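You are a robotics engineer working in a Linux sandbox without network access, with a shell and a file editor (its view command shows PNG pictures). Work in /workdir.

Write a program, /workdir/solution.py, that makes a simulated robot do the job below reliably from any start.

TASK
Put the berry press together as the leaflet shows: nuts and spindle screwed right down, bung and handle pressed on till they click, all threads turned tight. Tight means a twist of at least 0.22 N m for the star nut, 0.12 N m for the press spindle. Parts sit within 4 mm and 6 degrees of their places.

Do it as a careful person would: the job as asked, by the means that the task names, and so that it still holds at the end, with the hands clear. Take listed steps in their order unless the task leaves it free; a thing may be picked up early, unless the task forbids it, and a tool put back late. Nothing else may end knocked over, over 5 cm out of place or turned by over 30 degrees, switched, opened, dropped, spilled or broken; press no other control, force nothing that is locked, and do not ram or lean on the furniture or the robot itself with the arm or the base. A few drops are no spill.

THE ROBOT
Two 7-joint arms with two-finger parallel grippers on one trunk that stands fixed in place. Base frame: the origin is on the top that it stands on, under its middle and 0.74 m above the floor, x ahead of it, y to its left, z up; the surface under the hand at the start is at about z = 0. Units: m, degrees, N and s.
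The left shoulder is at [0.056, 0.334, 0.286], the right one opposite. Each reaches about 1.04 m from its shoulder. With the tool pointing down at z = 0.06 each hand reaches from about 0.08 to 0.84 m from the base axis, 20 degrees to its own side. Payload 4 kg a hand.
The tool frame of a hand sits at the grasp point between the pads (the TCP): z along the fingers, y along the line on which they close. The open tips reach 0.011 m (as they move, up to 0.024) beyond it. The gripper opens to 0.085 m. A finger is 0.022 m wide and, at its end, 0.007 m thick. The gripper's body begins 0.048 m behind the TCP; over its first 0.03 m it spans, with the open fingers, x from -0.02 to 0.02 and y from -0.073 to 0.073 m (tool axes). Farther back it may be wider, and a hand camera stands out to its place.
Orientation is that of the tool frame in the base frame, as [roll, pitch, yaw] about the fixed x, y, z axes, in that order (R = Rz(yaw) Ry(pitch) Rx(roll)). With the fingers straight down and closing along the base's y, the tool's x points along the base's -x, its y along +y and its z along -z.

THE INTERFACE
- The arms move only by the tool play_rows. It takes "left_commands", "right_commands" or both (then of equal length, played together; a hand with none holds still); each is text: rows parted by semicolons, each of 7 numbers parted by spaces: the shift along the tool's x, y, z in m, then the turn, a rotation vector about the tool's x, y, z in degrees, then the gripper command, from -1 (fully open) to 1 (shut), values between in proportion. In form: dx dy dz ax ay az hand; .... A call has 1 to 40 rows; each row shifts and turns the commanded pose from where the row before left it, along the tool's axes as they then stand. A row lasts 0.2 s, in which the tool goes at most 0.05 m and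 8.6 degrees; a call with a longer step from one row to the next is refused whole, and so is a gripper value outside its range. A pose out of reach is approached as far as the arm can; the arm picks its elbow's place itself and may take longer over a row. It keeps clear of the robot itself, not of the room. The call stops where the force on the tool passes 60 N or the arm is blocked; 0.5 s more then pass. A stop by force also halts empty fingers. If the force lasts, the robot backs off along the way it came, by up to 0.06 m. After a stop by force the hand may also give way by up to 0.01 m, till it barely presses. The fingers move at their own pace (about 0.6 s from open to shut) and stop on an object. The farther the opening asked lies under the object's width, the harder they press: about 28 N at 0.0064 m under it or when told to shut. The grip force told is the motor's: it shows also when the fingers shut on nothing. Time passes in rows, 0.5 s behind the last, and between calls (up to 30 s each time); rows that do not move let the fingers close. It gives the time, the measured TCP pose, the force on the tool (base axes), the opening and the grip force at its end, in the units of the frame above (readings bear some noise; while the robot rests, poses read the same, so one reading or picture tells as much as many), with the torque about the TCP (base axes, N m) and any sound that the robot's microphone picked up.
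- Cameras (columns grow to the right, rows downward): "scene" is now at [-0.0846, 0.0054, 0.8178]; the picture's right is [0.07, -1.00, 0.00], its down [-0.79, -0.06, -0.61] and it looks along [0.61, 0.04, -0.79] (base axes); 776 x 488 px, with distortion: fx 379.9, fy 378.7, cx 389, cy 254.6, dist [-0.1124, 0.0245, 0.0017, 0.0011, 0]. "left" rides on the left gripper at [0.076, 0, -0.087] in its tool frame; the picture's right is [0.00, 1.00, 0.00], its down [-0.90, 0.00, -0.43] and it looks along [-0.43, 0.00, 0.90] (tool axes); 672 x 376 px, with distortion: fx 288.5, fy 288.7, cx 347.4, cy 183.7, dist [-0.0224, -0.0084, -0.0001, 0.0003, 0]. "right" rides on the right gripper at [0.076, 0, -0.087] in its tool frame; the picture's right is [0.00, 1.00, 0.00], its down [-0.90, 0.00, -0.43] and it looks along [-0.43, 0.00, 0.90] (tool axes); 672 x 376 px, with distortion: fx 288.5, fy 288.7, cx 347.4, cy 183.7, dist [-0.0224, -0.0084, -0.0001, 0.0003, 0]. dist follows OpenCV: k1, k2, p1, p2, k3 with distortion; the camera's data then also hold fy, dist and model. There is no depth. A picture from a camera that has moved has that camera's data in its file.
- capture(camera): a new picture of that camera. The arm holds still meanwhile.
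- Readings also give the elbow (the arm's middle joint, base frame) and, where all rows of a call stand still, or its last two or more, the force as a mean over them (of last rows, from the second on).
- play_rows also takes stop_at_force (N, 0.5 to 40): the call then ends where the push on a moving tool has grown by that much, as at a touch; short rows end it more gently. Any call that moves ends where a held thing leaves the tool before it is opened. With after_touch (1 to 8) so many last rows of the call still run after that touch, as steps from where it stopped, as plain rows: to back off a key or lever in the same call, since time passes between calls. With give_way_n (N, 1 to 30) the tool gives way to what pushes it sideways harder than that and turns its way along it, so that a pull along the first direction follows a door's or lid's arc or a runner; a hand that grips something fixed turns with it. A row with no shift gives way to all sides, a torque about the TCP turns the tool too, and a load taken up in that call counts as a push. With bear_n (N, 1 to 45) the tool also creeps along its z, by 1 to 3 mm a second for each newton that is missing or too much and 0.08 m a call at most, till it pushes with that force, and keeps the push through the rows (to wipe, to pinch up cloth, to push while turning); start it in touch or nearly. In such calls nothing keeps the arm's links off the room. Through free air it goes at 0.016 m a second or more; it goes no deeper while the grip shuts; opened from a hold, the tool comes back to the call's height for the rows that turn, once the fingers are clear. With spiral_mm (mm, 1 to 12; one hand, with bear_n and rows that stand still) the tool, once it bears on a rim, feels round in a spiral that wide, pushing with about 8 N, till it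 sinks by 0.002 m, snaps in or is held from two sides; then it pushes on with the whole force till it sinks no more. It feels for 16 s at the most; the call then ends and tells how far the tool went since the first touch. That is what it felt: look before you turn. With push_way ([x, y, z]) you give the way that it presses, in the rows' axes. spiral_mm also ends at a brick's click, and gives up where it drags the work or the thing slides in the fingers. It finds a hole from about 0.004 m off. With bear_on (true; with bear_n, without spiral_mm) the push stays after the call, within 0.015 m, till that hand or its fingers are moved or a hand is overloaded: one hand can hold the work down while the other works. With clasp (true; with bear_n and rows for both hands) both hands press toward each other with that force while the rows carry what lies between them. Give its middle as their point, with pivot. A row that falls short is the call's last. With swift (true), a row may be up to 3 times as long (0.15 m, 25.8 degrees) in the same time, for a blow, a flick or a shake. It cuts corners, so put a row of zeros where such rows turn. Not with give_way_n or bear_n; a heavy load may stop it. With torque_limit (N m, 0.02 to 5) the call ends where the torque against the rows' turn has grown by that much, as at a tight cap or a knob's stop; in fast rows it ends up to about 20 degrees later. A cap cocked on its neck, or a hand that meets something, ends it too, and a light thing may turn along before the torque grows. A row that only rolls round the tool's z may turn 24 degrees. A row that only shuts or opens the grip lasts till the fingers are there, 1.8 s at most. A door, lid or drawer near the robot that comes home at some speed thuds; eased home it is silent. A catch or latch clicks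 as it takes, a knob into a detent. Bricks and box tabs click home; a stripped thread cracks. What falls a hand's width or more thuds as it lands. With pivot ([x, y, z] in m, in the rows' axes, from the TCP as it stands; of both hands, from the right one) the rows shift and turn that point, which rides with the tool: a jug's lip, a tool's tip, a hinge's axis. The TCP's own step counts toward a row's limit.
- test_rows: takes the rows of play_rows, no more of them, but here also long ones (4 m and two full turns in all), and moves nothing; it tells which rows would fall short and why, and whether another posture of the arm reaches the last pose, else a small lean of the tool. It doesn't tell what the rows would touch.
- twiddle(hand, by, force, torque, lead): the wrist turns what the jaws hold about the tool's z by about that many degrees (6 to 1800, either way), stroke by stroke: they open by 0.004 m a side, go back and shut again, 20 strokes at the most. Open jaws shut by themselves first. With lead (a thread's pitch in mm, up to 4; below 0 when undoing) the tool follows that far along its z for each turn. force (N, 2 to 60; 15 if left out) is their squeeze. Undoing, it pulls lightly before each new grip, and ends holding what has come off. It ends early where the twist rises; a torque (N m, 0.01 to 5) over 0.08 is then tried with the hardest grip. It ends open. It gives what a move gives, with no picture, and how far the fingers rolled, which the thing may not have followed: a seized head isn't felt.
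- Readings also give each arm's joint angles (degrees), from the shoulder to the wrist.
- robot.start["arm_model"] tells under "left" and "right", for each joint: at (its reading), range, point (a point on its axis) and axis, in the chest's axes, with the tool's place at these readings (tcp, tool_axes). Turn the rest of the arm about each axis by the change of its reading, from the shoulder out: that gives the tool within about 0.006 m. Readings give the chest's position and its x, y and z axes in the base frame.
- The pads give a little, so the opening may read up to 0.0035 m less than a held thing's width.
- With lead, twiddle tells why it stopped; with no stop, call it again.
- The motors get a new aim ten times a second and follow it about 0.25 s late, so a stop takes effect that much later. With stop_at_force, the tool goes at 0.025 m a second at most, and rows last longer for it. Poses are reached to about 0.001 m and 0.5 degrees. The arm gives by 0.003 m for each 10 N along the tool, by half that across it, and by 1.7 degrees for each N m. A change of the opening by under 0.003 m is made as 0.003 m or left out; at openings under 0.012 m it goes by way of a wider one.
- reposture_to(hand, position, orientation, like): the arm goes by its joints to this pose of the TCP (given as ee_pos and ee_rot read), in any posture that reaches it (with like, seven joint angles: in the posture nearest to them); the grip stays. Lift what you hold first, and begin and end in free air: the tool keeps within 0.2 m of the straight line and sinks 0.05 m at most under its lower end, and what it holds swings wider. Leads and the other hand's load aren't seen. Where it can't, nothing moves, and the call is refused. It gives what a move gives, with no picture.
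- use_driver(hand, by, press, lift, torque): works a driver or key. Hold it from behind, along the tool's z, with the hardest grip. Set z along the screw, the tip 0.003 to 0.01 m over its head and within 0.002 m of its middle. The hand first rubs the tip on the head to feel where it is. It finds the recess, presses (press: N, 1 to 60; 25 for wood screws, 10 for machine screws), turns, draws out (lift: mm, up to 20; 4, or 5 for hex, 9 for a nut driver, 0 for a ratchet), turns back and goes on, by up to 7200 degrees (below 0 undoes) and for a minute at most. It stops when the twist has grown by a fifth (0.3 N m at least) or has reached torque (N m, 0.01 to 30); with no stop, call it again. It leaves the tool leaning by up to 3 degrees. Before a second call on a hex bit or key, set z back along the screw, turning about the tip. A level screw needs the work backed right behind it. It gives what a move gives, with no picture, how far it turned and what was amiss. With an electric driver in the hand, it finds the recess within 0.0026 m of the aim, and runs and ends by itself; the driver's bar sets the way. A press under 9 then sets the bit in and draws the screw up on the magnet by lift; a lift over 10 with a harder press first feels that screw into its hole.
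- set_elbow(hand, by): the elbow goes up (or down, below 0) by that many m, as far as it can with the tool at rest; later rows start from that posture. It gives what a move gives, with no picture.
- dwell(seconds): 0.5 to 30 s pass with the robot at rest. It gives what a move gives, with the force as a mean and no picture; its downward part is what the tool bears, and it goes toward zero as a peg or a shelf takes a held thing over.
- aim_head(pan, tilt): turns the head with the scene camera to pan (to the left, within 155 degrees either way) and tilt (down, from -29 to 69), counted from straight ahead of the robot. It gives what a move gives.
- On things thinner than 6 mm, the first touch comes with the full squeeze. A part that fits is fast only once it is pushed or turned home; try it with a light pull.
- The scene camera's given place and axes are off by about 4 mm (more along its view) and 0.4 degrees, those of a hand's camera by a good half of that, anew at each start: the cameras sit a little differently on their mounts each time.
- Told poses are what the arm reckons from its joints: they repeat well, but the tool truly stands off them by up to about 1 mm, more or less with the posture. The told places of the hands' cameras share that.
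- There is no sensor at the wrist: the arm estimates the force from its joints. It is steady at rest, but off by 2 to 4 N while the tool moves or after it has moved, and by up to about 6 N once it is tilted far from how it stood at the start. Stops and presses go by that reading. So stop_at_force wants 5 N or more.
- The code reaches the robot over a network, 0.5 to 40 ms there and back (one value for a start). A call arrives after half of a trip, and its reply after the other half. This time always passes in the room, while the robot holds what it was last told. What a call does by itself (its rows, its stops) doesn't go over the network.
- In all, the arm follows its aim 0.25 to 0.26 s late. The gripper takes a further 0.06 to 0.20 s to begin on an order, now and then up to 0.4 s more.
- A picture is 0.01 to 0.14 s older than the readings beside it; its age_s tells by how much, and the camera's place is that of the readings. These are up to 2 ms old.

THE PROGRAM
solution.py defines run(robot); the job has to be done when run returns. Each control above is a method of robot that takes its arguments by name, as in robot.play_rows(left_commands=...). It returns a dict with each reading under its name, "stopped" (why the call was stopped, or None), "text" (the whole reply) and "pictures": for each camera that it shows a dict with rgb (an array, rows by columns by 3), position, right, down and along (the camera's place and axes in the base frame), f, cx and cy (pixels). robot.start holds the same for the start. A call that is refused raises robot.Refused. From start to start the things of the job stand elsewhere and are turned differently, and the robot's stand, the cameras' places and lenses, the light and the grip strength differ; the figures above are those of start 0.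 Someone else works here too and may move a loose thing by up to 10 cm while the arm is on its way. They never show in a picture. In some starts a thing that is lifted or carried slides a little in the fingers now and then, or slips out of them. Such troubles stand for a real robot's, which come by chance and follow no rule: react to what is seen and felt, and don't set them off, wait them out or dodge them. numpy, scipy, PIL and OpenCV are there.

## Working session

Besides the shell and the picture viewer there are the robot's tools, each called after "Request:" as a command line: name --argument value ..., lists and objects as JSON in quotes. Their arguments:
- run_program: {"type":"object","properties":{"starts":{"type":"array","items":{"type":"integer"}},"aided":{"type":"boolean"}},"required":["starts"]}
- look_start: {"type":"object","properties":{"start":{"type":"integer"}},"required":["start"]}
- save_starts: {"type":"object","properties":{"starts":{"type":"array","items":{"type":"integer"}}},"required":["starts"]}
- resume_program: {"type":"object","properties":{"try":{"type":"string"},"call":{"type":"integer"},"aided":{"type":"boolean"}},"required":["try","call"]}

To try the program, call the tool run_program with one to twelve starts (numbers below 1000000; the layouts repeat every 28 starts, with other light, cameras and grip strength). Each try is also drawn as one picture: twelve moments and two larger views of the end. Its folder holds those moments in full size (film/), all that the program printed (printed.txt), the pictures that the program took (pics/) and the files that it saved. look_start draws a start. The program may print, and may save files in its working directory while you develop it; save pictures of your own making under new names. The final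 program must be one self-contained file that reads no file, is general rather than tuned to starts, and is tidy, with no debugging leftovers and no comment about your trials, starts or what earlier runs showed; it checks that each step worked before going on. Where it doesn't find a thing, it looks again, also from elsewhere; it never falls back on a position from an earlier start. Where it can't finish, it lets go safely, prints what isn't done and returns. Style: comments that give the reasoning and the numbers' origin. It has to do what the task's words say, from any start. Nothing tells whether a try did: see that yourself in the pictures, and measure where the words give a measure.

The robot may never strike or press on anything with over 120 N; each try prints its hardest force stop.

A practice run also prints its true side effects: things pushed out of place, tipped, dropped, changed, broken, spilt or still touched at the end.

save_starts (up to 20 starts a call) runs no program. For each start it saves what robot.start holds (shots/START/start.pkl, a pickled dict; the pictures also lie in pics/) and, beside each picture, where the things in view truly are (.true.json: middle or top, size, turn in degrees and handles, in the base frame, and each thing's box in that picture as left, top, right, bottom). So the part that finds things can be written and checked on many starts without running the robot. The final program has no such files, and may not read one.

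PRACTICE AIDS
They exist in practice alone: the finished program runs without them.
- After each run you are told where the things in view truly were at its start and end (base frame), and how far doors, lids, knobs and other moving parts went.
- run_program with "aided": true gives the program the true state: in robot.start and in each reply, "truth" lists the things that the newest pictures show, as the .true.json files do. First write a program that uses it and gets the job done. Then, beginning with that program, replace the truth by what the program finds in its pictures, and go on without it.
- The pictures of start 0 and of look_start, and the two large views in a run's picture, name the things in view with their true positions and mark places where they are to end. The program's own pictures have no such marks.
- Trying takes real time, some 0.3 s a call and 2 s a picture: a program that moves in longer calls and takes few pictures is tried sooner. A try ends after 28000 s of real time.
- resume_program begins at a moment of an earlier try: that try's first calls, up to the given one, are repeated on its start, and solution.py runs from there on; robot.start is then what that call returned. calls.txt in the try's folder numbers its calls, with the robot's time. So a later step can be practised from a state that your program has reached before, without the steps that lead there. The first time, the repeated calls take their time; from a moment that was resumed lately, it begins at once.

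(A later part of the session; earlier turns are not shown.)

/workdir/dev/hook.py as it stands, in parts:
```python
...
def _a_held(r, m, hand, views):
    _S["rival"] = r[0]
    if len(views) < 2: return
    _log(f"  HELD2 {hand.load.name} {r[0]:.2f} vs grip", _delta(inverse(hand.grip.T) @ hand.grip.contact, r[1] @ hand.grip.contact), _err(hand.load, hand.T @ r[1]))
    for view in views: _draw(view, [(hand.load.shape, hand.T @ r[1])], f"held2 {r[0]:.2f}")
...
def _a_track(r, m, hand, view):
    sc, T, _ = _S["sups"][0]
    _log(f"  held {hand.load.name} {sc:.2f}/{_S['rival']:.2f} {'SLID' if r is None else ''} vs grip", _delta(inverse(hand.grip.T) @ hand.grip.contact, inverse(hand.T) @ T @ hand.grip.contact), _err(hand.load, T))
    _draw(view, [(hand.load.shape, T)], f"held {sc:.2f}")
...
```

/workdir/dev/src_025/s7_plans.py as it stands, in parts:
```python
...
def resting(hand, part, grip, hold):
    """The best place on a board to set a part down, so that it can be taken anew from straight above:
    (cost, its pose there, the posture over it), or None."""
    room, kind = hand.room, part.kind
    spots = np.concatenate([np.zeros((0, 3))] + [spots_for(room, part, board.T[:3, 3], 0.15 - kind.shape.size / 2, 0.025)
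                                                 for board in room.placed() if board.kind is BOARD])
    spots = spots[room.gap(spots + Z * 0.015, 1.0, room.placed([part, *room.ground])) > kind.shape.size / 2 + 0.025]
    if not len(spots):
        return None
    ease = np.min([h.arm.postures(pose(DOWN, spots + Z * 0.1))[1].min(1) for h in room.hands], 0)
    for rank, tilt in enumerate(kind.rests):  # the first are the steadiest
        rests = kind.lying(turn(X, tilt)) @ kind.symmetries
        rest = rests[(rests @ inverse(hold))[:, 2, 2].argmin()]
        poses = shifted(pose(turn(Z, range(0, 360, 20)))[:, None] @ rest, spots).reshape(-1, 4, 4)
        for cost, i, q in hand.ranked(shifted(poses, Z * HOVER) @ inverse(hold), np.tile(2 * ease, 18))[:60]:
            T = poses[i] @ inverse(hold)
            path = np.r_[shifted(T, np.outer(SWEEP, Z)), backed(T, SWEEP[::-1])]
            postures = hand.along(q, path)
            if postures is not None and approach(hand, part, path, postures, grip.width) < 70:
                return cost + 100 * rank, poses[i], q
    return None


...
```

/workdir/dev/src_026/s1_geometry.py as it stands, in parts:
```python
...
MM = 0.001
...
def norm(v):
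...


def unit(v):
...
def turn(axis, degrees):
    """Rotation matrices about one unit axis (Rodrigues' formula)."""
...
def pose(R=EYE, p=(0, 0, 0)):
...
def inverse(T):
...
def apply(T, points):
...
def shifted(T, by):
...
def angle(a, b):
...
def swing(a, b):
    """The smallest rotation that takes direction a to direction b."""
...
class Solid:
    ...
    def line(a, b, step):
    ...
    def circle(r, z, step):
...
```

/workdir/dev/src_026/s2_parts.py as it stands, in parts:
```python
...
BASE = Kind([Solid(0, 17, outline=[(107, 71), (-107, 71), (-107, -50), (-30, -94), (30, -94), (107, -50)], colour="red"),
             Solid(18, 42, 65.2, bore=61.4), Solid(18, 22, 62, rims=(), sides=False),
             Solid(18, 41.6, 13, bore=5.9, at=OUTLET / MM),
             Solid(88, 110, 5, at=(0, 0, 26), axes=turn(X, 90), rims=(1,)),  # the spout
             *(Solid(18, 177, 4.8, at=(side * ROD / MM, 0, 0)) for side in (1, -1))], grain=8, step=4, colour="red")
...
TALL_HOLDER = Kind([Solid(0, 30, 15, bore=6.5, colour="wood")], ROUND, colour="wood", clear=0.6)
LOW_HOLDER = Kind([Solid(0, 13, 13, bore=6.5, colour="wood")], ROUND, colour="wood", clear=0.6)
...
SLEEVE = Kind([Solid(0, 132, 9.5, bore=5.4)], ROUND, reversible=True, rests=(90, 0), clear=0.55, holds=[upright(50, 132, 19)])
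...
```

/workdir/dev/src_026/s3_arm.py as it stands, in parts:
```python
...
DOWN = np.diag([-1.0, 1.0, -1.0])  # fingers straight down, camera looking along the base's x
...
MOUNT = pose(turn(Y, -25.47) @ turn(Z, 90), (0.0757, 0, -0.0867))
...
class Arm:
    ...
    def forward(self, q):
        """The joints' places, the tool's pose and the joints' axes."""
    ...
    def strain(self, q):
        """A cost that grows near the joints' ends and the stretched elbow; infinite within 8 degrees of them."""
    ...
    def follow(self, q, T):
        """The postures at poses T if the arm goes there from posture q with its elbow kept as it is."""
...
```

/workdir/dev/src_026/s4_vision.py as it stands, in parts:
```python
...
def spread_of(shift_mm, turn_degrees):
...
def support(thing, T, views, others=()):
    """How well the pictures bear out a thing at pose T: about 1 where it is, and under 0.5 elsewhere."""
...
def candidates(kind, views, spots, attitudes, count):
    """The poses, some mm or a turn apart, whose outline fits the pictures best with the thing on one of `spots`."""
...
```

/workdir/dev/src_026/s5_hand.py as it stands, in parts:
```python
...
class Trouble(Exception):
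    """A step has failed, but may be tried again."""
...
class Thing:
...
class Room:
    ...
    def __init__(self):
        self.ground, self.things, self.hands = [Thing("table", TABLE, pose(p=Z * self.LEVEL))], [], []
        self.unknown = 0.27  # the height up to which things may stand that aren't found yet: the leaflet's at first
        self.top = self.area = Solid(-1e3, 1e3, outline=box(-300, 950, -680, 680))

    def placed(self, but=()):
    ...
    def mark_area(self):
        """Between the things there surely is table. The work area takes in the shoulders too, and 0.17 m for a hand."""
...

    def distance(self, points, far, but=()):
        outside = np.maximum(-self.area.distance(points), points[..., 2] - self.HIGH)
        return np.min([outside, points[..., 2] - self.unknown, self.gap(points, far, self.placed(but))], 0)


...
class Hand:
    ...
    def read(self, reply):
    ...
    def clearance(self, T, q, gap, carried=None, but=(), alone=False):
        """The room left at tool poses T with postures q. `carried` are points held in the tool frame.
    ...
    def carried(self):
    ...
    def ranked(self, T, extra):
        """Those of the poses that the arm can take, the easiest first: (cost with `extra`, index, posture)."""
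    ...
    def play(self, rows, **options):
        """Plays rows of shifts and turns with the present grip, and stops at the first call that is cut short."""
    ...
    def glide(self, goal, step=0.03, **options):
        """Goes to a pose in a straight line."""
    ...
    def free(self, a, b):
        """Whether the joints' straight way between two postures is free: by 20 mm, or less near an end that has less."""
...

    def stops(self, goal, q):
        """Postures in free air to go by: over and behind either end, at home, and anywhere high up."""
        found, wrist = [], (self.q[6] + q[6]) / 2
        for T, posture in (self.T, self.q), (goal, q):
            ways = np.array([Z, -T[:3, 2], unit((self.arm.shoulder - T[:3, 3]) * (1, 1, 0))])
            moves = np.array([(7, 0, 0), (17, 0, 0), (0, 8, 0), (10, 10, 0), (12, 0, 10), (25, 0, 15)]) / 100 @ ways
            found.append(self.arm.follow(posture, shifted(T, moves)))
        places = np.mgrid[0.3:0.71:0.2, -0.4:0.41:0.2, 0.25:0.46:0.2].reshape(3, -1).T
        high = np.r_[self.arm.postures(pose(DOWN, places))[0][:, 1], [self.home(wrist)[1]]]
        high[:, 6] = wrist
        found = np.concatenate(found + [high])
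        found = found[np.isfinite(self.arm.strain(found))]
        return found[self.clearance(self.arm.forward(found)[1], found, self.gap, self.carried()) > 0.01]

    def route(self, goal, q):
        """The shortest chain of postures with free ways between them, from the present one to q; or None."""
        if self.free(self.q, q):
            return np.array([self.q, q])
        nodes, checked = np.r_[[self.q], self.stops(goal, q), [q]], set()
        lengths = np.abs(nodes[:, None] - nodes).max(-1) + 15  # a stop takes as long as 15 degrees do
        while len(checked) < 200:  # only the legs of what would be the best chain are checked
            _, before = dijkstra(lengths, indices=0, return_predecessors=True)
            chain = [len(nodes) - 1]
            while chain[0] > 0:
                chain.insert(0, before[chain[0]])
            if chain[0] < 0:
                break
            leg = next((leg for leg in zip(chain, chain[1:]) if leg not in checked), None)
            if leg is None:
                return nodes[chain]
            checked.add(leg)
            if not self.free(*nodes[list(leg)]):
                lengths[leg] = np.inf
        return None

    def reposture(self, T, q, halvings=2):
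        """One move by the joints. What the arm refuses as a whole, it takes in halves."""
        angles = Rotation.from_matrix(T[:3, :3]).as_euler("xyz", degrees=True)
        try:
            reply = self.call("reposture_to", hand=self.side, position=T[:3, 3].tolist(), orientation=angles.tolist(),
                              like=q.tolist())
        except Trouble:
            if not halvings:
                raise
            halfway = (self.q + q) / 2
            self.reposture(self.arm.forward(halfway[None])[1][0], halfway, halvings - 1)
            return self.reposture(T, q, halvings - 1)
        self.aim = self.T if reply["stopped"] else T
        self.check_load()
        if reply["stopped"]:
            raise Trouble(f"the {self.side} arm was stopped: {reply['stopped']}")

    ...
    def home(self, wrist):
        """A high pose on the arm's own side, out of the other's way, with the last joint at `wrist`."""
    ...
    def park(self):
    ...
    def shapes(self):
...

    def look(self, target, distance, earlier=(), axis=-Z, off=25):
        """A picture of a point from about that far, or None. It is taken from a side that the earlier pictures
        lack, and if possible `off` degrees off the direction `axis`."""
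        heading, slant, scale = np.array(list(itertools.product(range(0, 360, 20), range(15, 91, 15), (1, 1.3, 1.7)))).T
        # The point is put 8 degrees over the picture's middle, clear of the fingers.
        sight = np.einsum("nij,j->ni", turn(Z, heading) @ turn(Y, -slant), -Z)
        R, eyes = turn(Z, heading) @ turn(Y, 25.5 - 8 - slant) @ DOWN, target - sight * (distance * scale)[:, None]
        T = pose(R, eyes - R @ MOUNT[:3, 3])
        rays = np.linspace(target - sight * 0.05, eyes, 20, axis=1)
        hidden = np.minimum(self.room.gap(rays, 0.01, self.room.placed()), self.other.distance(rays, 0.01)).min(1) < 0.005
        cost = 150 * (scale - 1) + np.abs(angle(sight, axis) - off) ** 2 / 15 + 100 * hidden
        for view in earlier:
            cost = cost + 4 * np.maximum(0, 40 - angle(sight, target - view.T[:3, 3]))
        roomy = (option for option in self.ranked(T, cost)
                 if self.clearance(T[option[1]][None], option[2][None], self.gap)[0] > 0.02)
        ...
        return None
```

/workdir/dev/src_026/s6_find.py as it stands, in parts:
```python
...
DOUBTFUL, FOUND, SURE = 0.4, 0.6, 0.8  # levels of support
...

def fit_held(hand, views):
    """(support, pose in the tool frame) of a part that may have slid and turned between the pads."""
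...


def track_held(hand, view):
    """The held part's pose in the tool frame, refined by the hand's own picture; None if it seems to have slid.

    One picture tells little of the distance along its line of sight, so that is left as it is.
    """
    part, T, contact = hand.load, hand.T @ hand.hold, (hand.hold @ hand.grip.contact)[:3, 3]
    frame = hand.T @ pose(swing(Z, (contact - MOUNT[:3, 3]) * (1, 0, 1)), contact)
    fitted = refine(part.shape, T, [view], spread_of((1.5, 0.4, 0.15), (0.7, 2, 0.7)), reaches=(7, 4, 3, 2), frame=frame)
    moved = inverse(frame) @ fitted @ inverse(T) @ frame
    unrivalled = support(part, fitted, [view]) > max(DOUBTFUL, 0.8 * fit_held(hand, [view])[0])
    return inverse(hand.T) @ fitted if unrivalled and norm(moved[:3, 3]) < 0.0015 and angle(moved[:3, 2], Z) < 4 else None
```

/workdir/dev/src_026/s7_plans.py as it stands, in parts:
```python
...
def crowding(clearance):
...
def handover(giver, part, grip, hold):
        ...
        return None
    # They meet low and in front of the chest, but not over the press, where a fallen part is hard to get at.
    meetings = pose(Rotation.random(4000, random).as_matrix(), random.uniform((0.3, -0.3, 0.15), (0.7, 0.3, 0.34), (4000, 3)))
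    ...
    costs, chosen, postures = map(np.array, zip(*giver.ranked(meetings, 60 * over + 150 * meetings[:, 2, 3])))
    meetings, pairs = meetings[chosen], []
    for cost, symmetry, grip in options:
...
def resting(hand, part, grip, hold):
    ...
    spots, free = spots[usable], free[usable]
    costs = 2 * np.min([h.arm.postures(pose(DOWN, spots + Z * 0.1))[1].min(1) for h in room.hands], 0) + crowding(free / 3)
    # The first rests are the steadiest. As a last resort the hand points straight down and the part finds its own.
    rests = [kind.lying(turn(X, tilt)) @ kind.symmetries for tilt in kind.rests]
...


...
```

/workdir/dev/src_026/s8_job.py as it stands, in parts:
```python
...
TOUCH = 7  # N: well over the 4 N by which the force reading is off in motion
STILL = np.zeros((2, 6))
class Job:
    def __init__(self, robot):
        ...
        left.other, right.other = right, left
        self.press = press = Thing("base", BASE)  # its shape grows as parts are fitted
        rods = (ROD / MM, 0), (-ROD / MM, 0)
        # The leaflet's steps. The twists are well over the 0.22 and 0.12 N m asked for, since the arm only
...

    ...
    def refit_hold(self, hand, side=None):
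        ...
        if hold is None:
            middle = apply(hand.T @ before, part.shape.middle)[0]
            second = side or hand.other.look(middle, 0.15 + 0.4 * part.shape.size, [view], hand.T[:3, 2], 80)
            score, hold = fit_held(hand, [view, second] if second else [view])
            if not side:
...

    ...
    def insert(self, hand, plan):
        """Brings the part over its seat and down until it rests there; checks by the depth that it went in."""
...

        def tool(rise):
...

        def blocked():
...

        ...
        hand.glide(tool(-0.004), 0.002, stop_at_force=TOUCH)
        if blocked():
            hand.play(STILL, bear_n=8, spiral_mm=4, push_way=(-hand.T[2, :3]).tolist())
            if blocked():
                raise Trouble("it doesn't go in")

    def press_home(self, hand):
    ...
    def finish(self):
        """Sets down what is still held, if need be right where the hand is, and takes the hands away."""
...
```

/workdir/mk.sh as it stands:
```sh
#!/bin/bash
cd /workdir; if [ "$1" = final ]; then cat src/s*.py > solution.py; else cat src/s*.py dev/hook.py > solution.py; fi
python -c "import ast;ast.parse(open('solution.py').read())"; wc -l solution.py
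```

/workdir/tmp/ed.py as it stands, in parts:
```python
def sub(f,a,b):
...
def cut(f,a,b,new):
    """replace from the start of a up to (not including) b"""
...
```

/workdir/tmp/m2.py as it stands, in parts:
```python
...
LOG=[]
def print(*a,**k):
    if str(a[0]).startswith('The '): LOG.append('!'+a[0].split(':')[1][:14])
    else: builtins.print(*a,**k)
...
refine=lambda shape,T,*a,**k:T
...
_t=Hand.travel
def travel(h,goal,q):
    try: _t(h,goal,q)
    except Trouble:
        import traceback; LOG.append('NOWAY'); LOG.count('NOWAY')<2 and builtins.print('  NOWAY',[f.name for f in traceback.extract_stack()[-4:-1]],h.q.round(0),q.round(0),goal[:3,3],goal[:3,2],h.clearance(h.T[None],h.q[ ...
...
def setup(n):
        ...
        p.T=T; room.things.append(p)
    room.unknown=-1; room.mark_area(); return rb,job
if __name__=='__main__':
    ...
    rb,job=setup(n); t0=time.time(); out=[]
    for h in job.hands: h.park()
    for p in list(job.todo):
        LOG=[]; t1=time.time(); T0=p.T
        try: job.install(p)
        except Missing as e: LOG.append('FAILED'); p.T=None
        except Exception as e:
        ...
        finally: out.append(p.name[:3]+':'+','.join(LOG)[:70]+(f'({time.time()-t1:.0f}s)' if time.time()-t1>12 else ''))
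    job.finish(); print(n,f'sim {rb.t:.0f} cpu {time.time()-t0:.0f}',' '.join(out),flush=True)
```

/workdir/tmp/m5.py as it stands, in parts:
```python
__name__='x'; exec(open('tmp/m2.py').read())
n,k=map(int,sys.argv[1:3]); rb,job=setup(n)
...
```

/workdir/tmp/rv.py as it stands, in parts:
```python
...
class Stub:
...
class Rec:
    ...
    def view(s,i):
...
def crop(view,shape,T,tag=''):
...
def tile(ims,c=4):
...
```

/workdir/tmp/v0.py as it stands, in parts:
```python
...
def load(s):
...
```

```bash
cd /workdir && cat > tmp/h0.py <<'E'
exec(open('tmp/rv.py').read())
class G: pass
def cases(run):
    R=Rec(run)
    for c in pickle.load(open(f'tmp/held_{run}.pkl','rb')):
        R.mount=dict(zip(('left','right'),c['mounts'])); h=Stub(); h.T,h.gap,h.hold=c['T'],c['gap'],c['hold']; h.other=Stub(); h.other.T,h.other.gap=c['oT'],c['ogap']
        h.load=Thing(c['name'],globals()[c['kind']]); h.grip=G(); h.grip.T,h.grip.contact,h.grip.width=c['grip']; h.n=c['views']; h.views=lambda h=h:[R.view(i) for i in h.n]; h.c=c
        yield h
def terr(h,view,hold):
    T=h.T@hold; m=apply(T,h.load.shape.middle)[0]; key={'bung':'outlet bung'}.get(h.load.name,h.load.name)
    c=[t for t in view.truth if key in t['name'] and 'centre' in t]
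    if not c: return np.full(4,np.nan)
    t=min(c,key=lambda t:norm(t['centre']-m)); a=angle(T[:3,2],Z)
    return np.r_[h.T[:3,:3].T@(m-t['centre'])*1e3,min(abs(a-t['tilt']),abs(180-a-t['tilt']))]
E
cat > tmp/t4.py <<'E'
exec(open('tmp/h0.py').read())
ims=[]
for run,ns in (('026_start3',(121,124,128,167)),('026_start12',(325,452,465)),('026_start24',(140,363,446)),('026_start26',(230,))):
    for h in cases(run):
        if max(h.n) in ns:
            V=h.views(); s,hold=fit_held(h,V)
            if len(V)==1: ims.append(crop(V[0],h.load.shape,h.T@h.hold,f'{run[9:]} {h.n} prior {support(h.load,h.T@h.hold,V):.2f}'))
            for v in V: ims.append(crop(v,h.load.shape,h.T@hold,f'{run[9:]} {h.n} fit {s:.2f}'))
tile(ims[:20],5)
E
python tmp/t4.py
```

```text
(no output)
```

View /workdir/tmp/a.png

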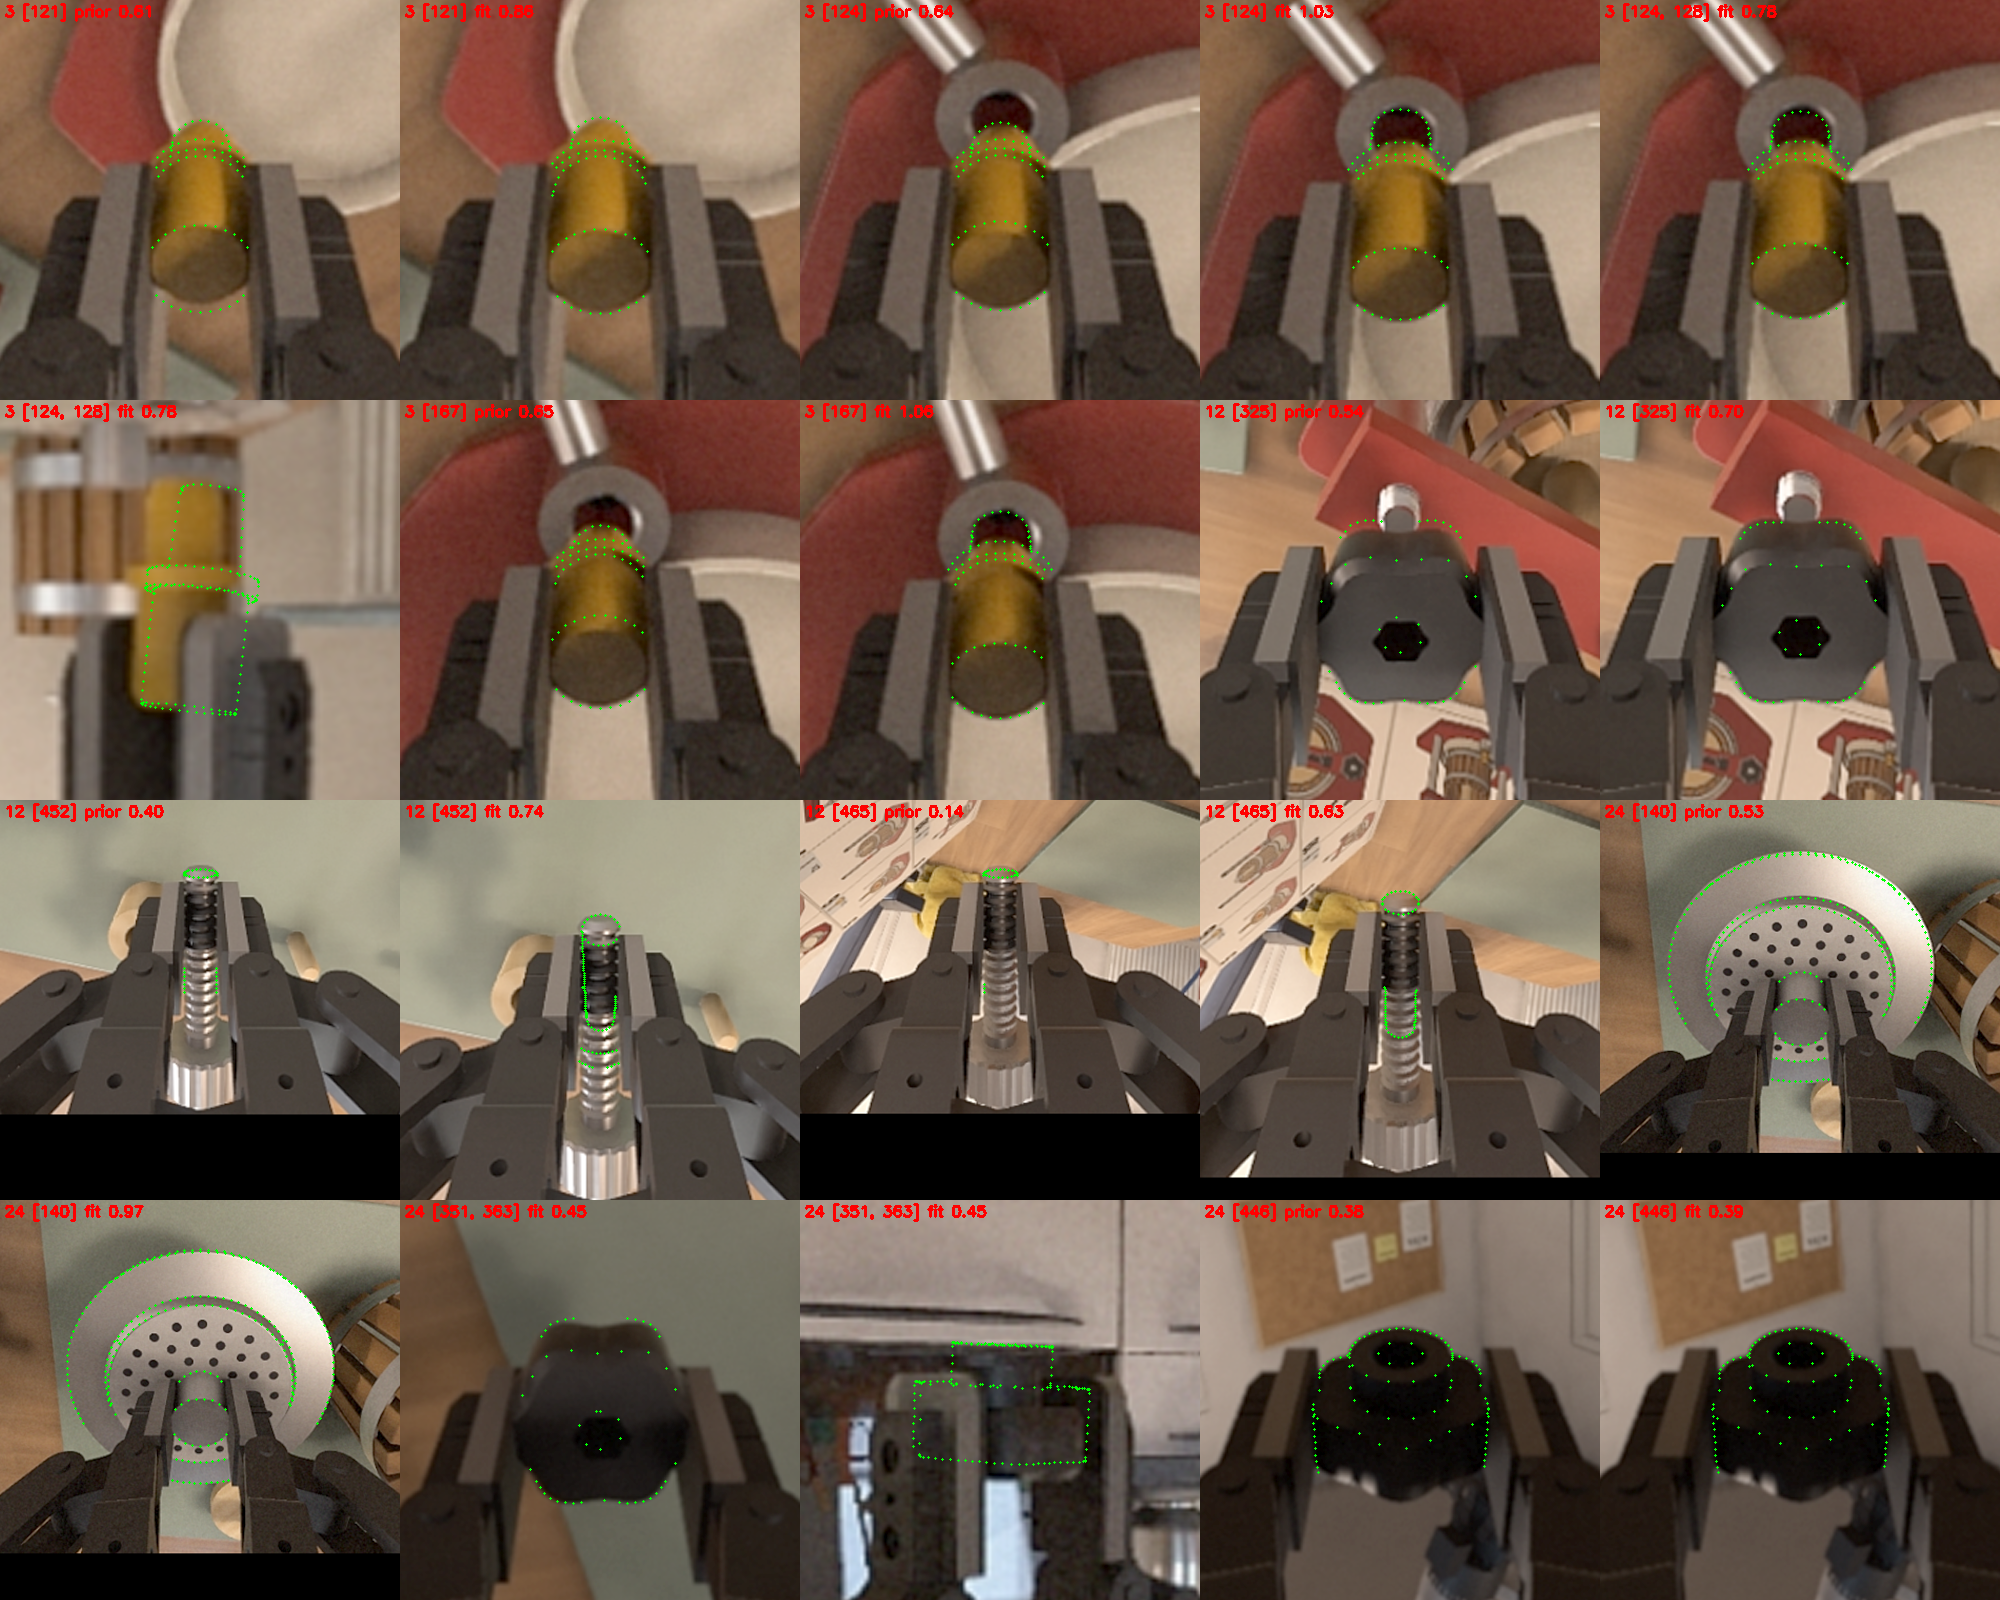

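```bash
cd /workdir && cat > tmp/slides.py <<'E'
import pickle,sys,glob,numpy as np
from scipy.spatial.transform import Rotation as Ro
np.set_printoptions(precision=1,suppress=True)
N=('bung','drain plate','basket','ram','sleeve','yoke','nut','spindle','handle')
for d in sorted(sum((glob.glob(f'/workdir/runs/{a}*') for a in sys.argv[1:]),[])):
    rec=pickle.load(open(d+'/rec.pkl','rb')); st=None; last={}; out=[]
    for i,(n,k,r) in enumerate(rec):
        if not isinstance(r,dict): continue
        if 'left_ee_pos' in r and n!='capture':
            st=r
            for s in('left','right'):
                if r[s+'_gripper_force']<10: last.pop(s,None)
            if 'left the tool' in str(r.get('stopped')): out.append(f'#{i} LEFT {n}')
        if n=='capture':
            for s in('left','right'):
                if st[s+'_gripper_force']>10 and st[s+'_finger_gap']>.003:
                    R=Ro.from_euler('xyz',st[s+'_ee_rot'],degrees=True).as_matrix(); p=np.array(st[s+'_ee_pos'])
                    c=[t for t in r.get('truth',[]) if any(x in t['name'] for x in N) and 'centre' in t and np.linalg.norm(t['centre']-p)<.1 and (s not in last or t['name']==last[s][0])]
                    if not c: continue
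                    t=min(c,key=lambda t:np.linalg.norm(t['centre']-p-.02*R[:,2])); v=R.T@(t['centre']-p)*1e3
                    if s in last and np.linalg.norm(v-last[s][1])>2.3: out.append(f"#{i} {t['name']} {v-last[s][1]} down {-R[2]}")
                    last[s]=(t['name'],v)
    print(d[14:],*out,sep='\n   ')
E
python tmp/slides.py 024 025 026
```

```text
024_start0
   #323 star nut [ 1.  -2.2 -0.2] down [ 0. -0.  1.]
   #373 press spindle [-1.9 -0.9  2.1] down [-0.7 -0.5  0.6]
   #392 press spindle [ 1.1 -0.6  2.4] down [0. 0. 1.]
025_start1
025_start2
025_start21
025_start24
025_start26
025_start6
026_start12
026_start21
026_start24
026_start26
026_start3
026_start7
   #108 LEFT reposture_to
```

```bash
cd /workdir && python - <<'E'
import sys; sys.path.insert(0,'/workdir/tmp')
from ed import *
cut('s6_find.py','def fit_held','','''def track_held(hand, view):
    """The held part's pose in the tool frame, refined by the hand's own picture; None if it seems to have slid.

    One picture tells little of the distance along its line of sight, so that is left as it is.
    """
    part, T, contact = hand.load, hand.T @ hand.hold, (hand.hold @ hand.grip.contact)[:3, 3]
    frame = hand.T @ pose(swing(Z, (contact - MOUNT[:3, 3]) * (1, 0, 1)), contact)
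    fitted = refine(part.shape, T, [view], spread_of((1.5, 0.4, 0.15), (0.7, 2, 0.7)), reaches=(7, 4, 3, 2), frame=frame)
    moved = inverse(frame) @ fitted @ inverse(T) @ frame
    steady = support(part, fitted, [view]) > DOUBTFUL and norm(moved[:3, 3]) < 0.0015 and angle(moved[:3, 2], Z) < 4
    return inverse(hand.T) @ fitted if steady else None


def fit_held(hand, views):
    """(support, pose in the tool frame) of a part that may have slid and turned between the pads.

    Small parts are easily mistaken for turned ones, so the farther a pose is from the known one, the better it has to fit.
    """
    part, T, fingers = hand.load, hand.T @ hand.hold, hand.shapes() + hand.other.shapes()
    frame = T @ hand.grip.contact
    slides = np.mgrid[-14:15:2, 0:1, -14:15:2].reshape(3, -1).T * MM @ frame[:3, :3].T
    turns = frame @ pose(turn(Y, range(-40, 41, 4))) @ inverse(frame) @ T
    fits = []
    for handicap, freedom, start in zip((0, 0.06, 0.15, 0.15, 0.15), (0.4, 3, 3, 3, 3),
                                        [T, T] + candidates(part.kind, views, slides, turns, 3)):
        # The pads fix the part along the line on which they close, and hold its axis in their plane.
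        spread = spread_of((1.5, 0.4, 1.5), (0.7 * freedom, freedom, 0.3))
        fitted = refine(part.shape, start, views, spread, fingers, (7, 4, 3, 2), start @ hand.grip.contact)
        fits.append((support(part, fitted, views, fingers) - handicap, fitted))
    score, T = max(fits, key=lambda fit: fit[0])
    return score, inverse(hand.T) @ T
''')
sub('s8_job.py','''            middle = apply(hand.T @ before, part.shape.middle)[0]
            second = side or hand.other.look(middle, 0.15 + 0.4 * part.shape.size, [view], hand.T[:3, 2], 80)
''','''            # The best second view is from behind the hand, between the fingers and across the first.
            middle, sight = apply(hand.T @ before, part.shape.middle)[0], hand.T[:3, :3] @ unit((1, 0, 0.6))
            second = side or hand.other.look(middle, 0.15 + 0.4 * part.shape.size, [view], sight)
''')
sub('s5_hand.py','''    def look(self, target, distance, earlier=(), axis=-Z, off=25):
        """A picture of a point from about that far, or None. It is taken from a side that the earlier pictures
        lack, and if possible `off` degrees off the direction `axis`."""''','''    def look(self, target, distance, earlier=(), axis=-Z):
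        """A picture of a point from about that far, or None. It is taken from a side that the earlier pictures
        lack, and if possible 25 degrees off the direction `axis`."""''')
sub('s5_hand.py','np.abs(angle(sight, axis) - off) ** 2 / 15','(angle(sight, axis) - 25) ** 2 / 15')
sub('s8_job.py','''        if blocked():
            hand.play(STILL, bear_n=8, spiral_mm=4, push_way=(-hand.T[2, :3]).tolist())
            if blocked():
                raise Trouble("it doesn't go in")
''','''        while blocked():  # it feels for the way in, and goes on for as long as it sinks
            height = hand.T[2, 3]
            hand.play(STILL, bear_n=8, spiral_mm=4, push_way=(-hand.T[2, :3]).tolist())
            if blocked() and hand.T[2, 3] > height - 0.004:
                raise Trouble("it doesn't go in")
            if blocked():
                hand.glide(shifted(hand.aim, Z * (tool(-0.004) - hand.aim)[2, 3]), 0.002, stop_at_force=TOUCH)
''')
# risk
sub('s5_hand.py','''        self.unknown = 0.27''','''        self.press = Thing("base", BASE)  # its shape grows as parts are fitted
        self.unknown = 0.27''')
sub('s8_job.py','''        self.press = press = Thing("base", BASE)  # its shape grows as parts are fitted
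''','''        self.press = press = self.room.press
''')
sub('s5_hand.py','''    def distance(self, points, far, but=()):
        outside''','''    def risk(self, points):
        """How bad it is if a part slips out there: the higher, the farther it bounces, off the table or into the press."""
        height = points[..., 2].clip(0)
        edge = np.clip(1 + self.top.distance(points) / (0.05 + 0.5 * height), 0, 2.5) ** 2
        return 2 * height + edge + 0.6 * (norm((points - self.press.T[:3, 3])[..., :2]) < 0.11)

    def distance(self, points, far, but=()):
        outside''')
cut('s5_hand.py','    def stops','    def reposture','''    def stops(self, goal, q):
        """Postures in free air to go by: over and behind either end, at home, anywhere high up, and with a load
        also low beside the straight way."""
        found, wrist = [], (self.q[6] + q[6]) / 2
        for T, posture in (self.T, self.q), (goal, q):
            ways = np.array([Z, -T[:3, 2], unit((self.arm.shoulder - T[:3, 3]) * (1, 1, 0))])
            moves = np.array([(7, 0, 0), (17, 0, 0), (0, 8, 0), (10, 10, 0), (12, 0, 10), (25, 0, 15)]) / 100 @ ways
            found.append(self.arm.follow(posture, shifted(T, moves)))
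        for posture in np.linspace(self.q, q, 5)[1:-1] if self.load else ():
            T = self.arm.forward(posture[None])[1][0]
            inward = (self.room.top.corners.mean(0) - T[:3, 3]) * (1, 1, 0)
            moves = [share * inward + (z - T[2, 3]) * Z for share in (0, 0.35, 0.7) for z in (0.1, 0.18, 0.28)]
            found.append(self.arm.follow(posture, shifted(T, moves)))
        places = np.mgrid[0.3:0.71:0.2, -0.4:0.41:0.2, 0.25:0.46:0.2].reshape(3, -1).T
        high = np.r_[self.arm.postures(pose(DOWN, places))[0][:, 1], [self.home(wrist)[1]]]
        high[:, 6] = wrist
        found = np.concatenate(found + [high])
        found = found[np.isfinite(self.arm.strain(found))]
        return found[self.clearance(self.arm.forward(found)[1], found, self.gap, self.carried()) > 0.01]

    def route(self, goal, q):
        """The best chain of postures with free ways between them, from the present one to q; or None."""
        if not self.load and self.free(self.q, q):
            return np.array([self.q, q])
        nodes, checked = np.r_[[self.q], self.stops(goal, q), [q]], set()
        lengths = np.abs(nodes[:, None] - nodes).max(-1) + 15  # a stop takes as long as 15 degrees do
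        if self.load:  # the time counts the more, the worse a slip would be
            ways = np.linspace(nodes[:, None], nodes[None], 11)[1::2]
            places = self.arm.forward(ways.reshape(-1, 7))[1][:, :3, 3].reshape(*ways.shape[:3], 3)
            lengths *= 0.3 + self.room.risk(places).mean(0)
        while len(checked) < 300:  # only the legs of what would be the best chain are checked
            _, before = dijkstra(lengths, indices=0, return_predecessors=True)
            chain = [len(nodes) - 1]
            while chain[0] > 0:
                chain.insert(0, before[chain[0]])
            if chain[0] < 0:
                break
            leg = next((leg for leg in zip(chain, chain[1:]) if leg not in checked), None)
            if leg is None:
                return nodes[chain]
            checked.add(leg)
            if not self.free(*nodes[list(leg)]):
                lengths[leg] = np.inf
        return None

''')
cut('s7_plans.py','    # They meet low and in front','    meetings, pairs','''    # They meet in front of the chest, and where a fallen part is the least likely to be lost.
    meetings = pose(Rotation.random(6000, random).as_matrix(), random.uniform((0.25, -0.3, 0.1), (0.7, 0.35, 0.34), (6000, 3)))
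    meetings = meetings[meetings[:, 2, 2] < 0.2]
    meetings = meetings[giver.room.distance(meetings[:, :3, 3], 0.1, [part]) > 0.06]
    costs, chosen, postures = map(np.array, zip(*giver.ranked(meetings, 100 * giver.room.risk(meetings[:, :3, 3]))))
''')
sub('s7_plans.py','''    costs = 2 * np.min([h.arm.postures(pose(DOWN, spots + Z * 0.1))[1].min(1) for h in room.hands], 0) + crowding(free / 3)
''','''    ease = np.min([h.arm.postures(pose(DOWN, spots + Z * 0.1))[1].min(1) for h in room.hands], 0)
    costs = 2 * ease + crowding(free / 3) + 100 * room.risk(spots + Z * 0.2) + 150 * norm(spots - hand.T[:3, 3])
''')
sub('dev/hook.py','''    _S["rival"] = r[0]
    if len(views) < 2: return
''','')
sub('dev/hook.py',"{sc:.2f}/{_S['rival']:.2f} ","{sc:.2f} ")
sub('tmp/m2.py','''    try: _t(h,goal,q)
''','''    try:
        if h.load:
            ch=h.route(goal,q)
            if ch is not None:
                qq=np.concatenate([np.linspace(a,b,2+int(np.abs(b-a).max()/3)) for a,b in zip(ch,ch[1:])]); PATHS.append(h.arm.forward(qq)[1][:,:3,3])
        _t(h,goal,q)
''')
sub('tmp/m2.py','LOG=[]\ndef print','LOG=[]; PATHS=[]\ndef print')
sub('tmp/m2.py','''    for h in job.hands: h.park()
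    for p in list''','''    for h in job.hands: h.park()
    PATHS=[]; im=np.full((600,500,3),255,np.uint8); px=lambda P:np.c_[300-P[:,1]*400-50,500-P[:,0]*450].astype(np.int32)
    for th in job.room.placed(job.room.ground[:1]): cv2.polylines(im,[cv2.convexHull(px(apply(th.T,th.shape.points)))],True,(120,120,120))
    cv2.polylines(im,[px(job.room.top.corners)],True,(0,160,0))
    for p in list''')
sub('tmp/m2.py','''    job.finish(); print(n''','''    for P in PATHS:
        U=px(P)
        for a,b,z in zip(U,U[1:],P[:,2]): cv2.line(im,tuple(map(int,a)),tuple(map(int,b)),(int(255-min(z*700,255)),0,int(min(z*700,255))),1)
        cv2.circle(im,tuple(map(int,U[-1])),3,(0,0,0),-1); cv2.putText(im,f'{P[-1,2]*100:.0f}',tuple(map(int,U[-1])),0,.35,(0,100,0))
    cv2.imwrite(f'tmp/map{n}.png',im)
    job.finish(); print(n''')
sub('tmp/m2.py','''    room.unknown=-1; room.mark_area()''','''    B=room.ground[2].T; sl=np.mean([(inverse(B)@p.T)[:2,3] for p in job.todo if p.kind is SLEEVE],0); sg=np.sign(sl[1])
    room.things+=[Thing('holder',k,B@pose(p=(sg*.04,sg*y,.009))) for k,y in((TALL_HOLDER,.1),(LOW_HOLDER,-.1))]
    room.unknown=-1; room.mark_area()''')
E
./mk.sh; export OMP_NUM_THREADS=1 OPENBLAS_NUM_THREADS=1; (python tmp/m2.py 7 3 > tmp/o1 2>&1 &  python tmp/m2.py 21 26 > tmp/o2 2>&1; wait); cut -c1-400 tmp/o1 tmp/o2; python -c "
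import cv2,numpy as np
cv2.imwrite('tmp/a.png',np.hstack([cv2.imread(f'tmp/map{n}.png') for n in (7,3,21,26)]))"
```

```text
1984 solution.py
7 sim 1043 cpu 70 bun:l36@30,PUT,l12@4,r16@65,c48(19s) dra:r22@0,c34 bas:l10@0,c21 ram:l24@0,c34 sle:l19@0,c59 sle:l19@0,c64 yok:l30@0,c34 sta:l32@15,PUT,l32@0,c34 sta:l32@15,PUT,l32@0,c39 spi:l29@8,r29@64,c62 han:l24@28,PUT,l24@0,c52
3 sim 958 cpu 48 bun:l36@3,PUT,l12@4,r16@29,c41(23s) dra:r22@0,c24 bas:r10@0,c24 ram:r24@0,c39 sle:r19@15,c81 sle:r19@15,c87 yok:l30@0,c23 sta:l32@0,c34 sta:l32@0,c47 spi:l29@14,r29@46,c32 han:l24@0,c69
21 sim 999 cpu 47 bun:l12@3,r16@45,c34 dra:r22@0,c31 bas:r10@10,c22 ram:l24@1,c64 sle:l19@0,c64 sle:l19@0,c77 yok:l30@0,c35 sta:l22@0,r37@81,c54 sta:l32@0,c50 spi:l29@20,PUT,l12@7,r29@19,c41 han:l24@0,c61
26 sim 1035 cpu 53 bun:l16@39,PUT,l12@4,r16@38,c43(16s) dra:r22@0,c33 bas:l10@0,c21 ram:l24@0,c34 sle:l19@0,c62 sle:l19@0,c64 yok:l30@0,c29 sta:l32@15,PUT,l32@0,c47 sta:l32@0,c54 spi:l12@7,r29@48,c42 han:l16@31,r24@48,c80
```

View /workdir/tmp/a.png

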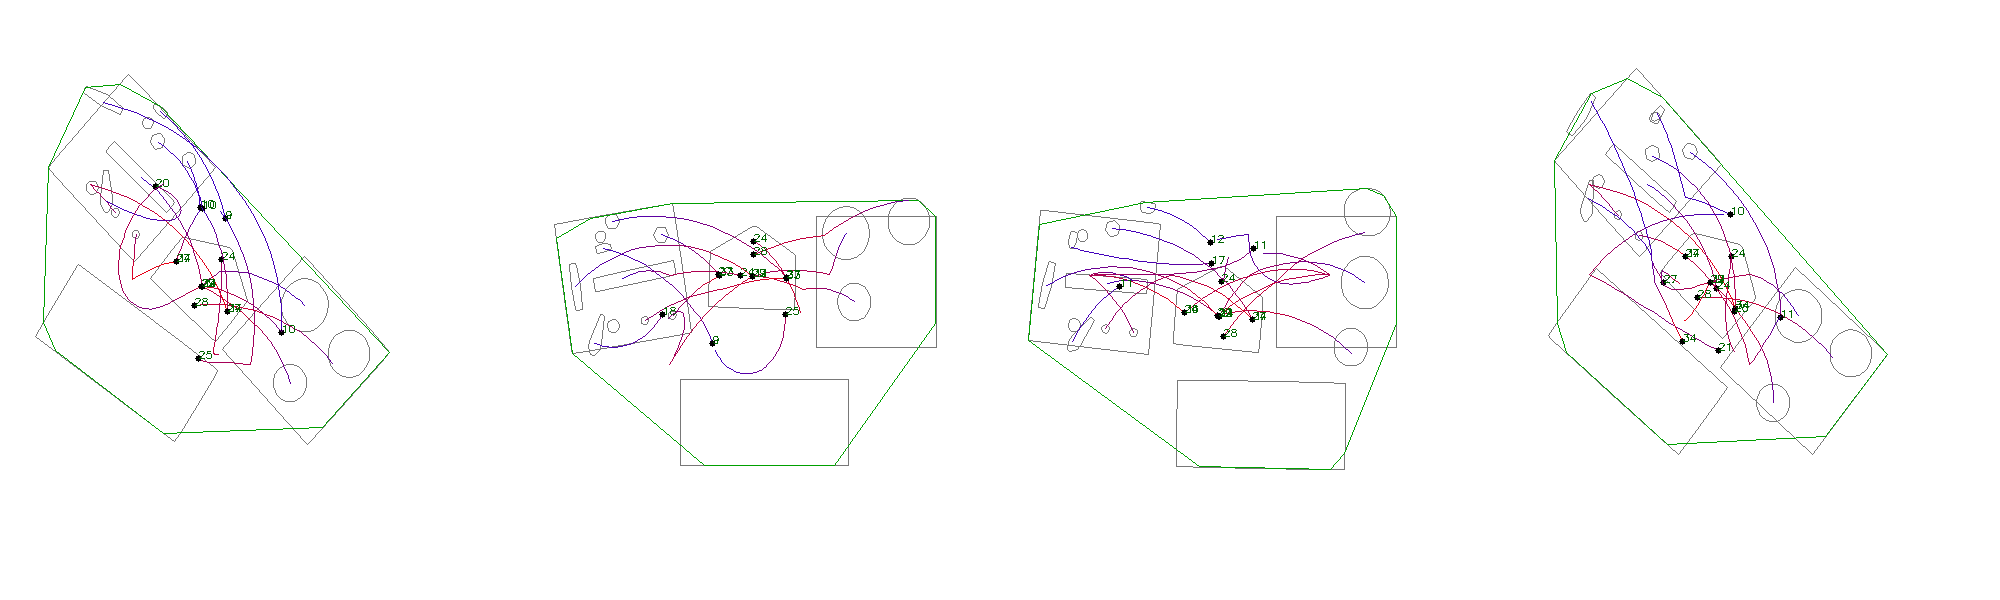

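```bash
cd /workdir && wc -l src/* && cat mk.sh && ls runs | tail -20
```

```text
  215 src/s1_geometry.py
  112 src/s2_parts.py
  115 src/s3_arm.py
  271 src/s4_vision.py
  380 src/s5_hand.py
  107 src/s6_find.py
  237 src/s7_plans.py
  421 src/s8_job.py
 1858 total
#!/bin/bash
cd /workdir; if [ "$1" = final ]; then cat src/s*.py > solution.py; else cat src/s*.py dev/hook.py > solution.py; fi
python -c "import ast;ast.parse(open('solution.py').read())"; wc -l solution.py
020_start21
020_start24
020_start26
020_start6
021_start0
022_start0
023_start0
024_start0
025_start1
025_start2
025_start21
025_start24
025_start26
025_start6
026_start12
026_start21
026_start24
026_start26
026_start3
026_start7
```

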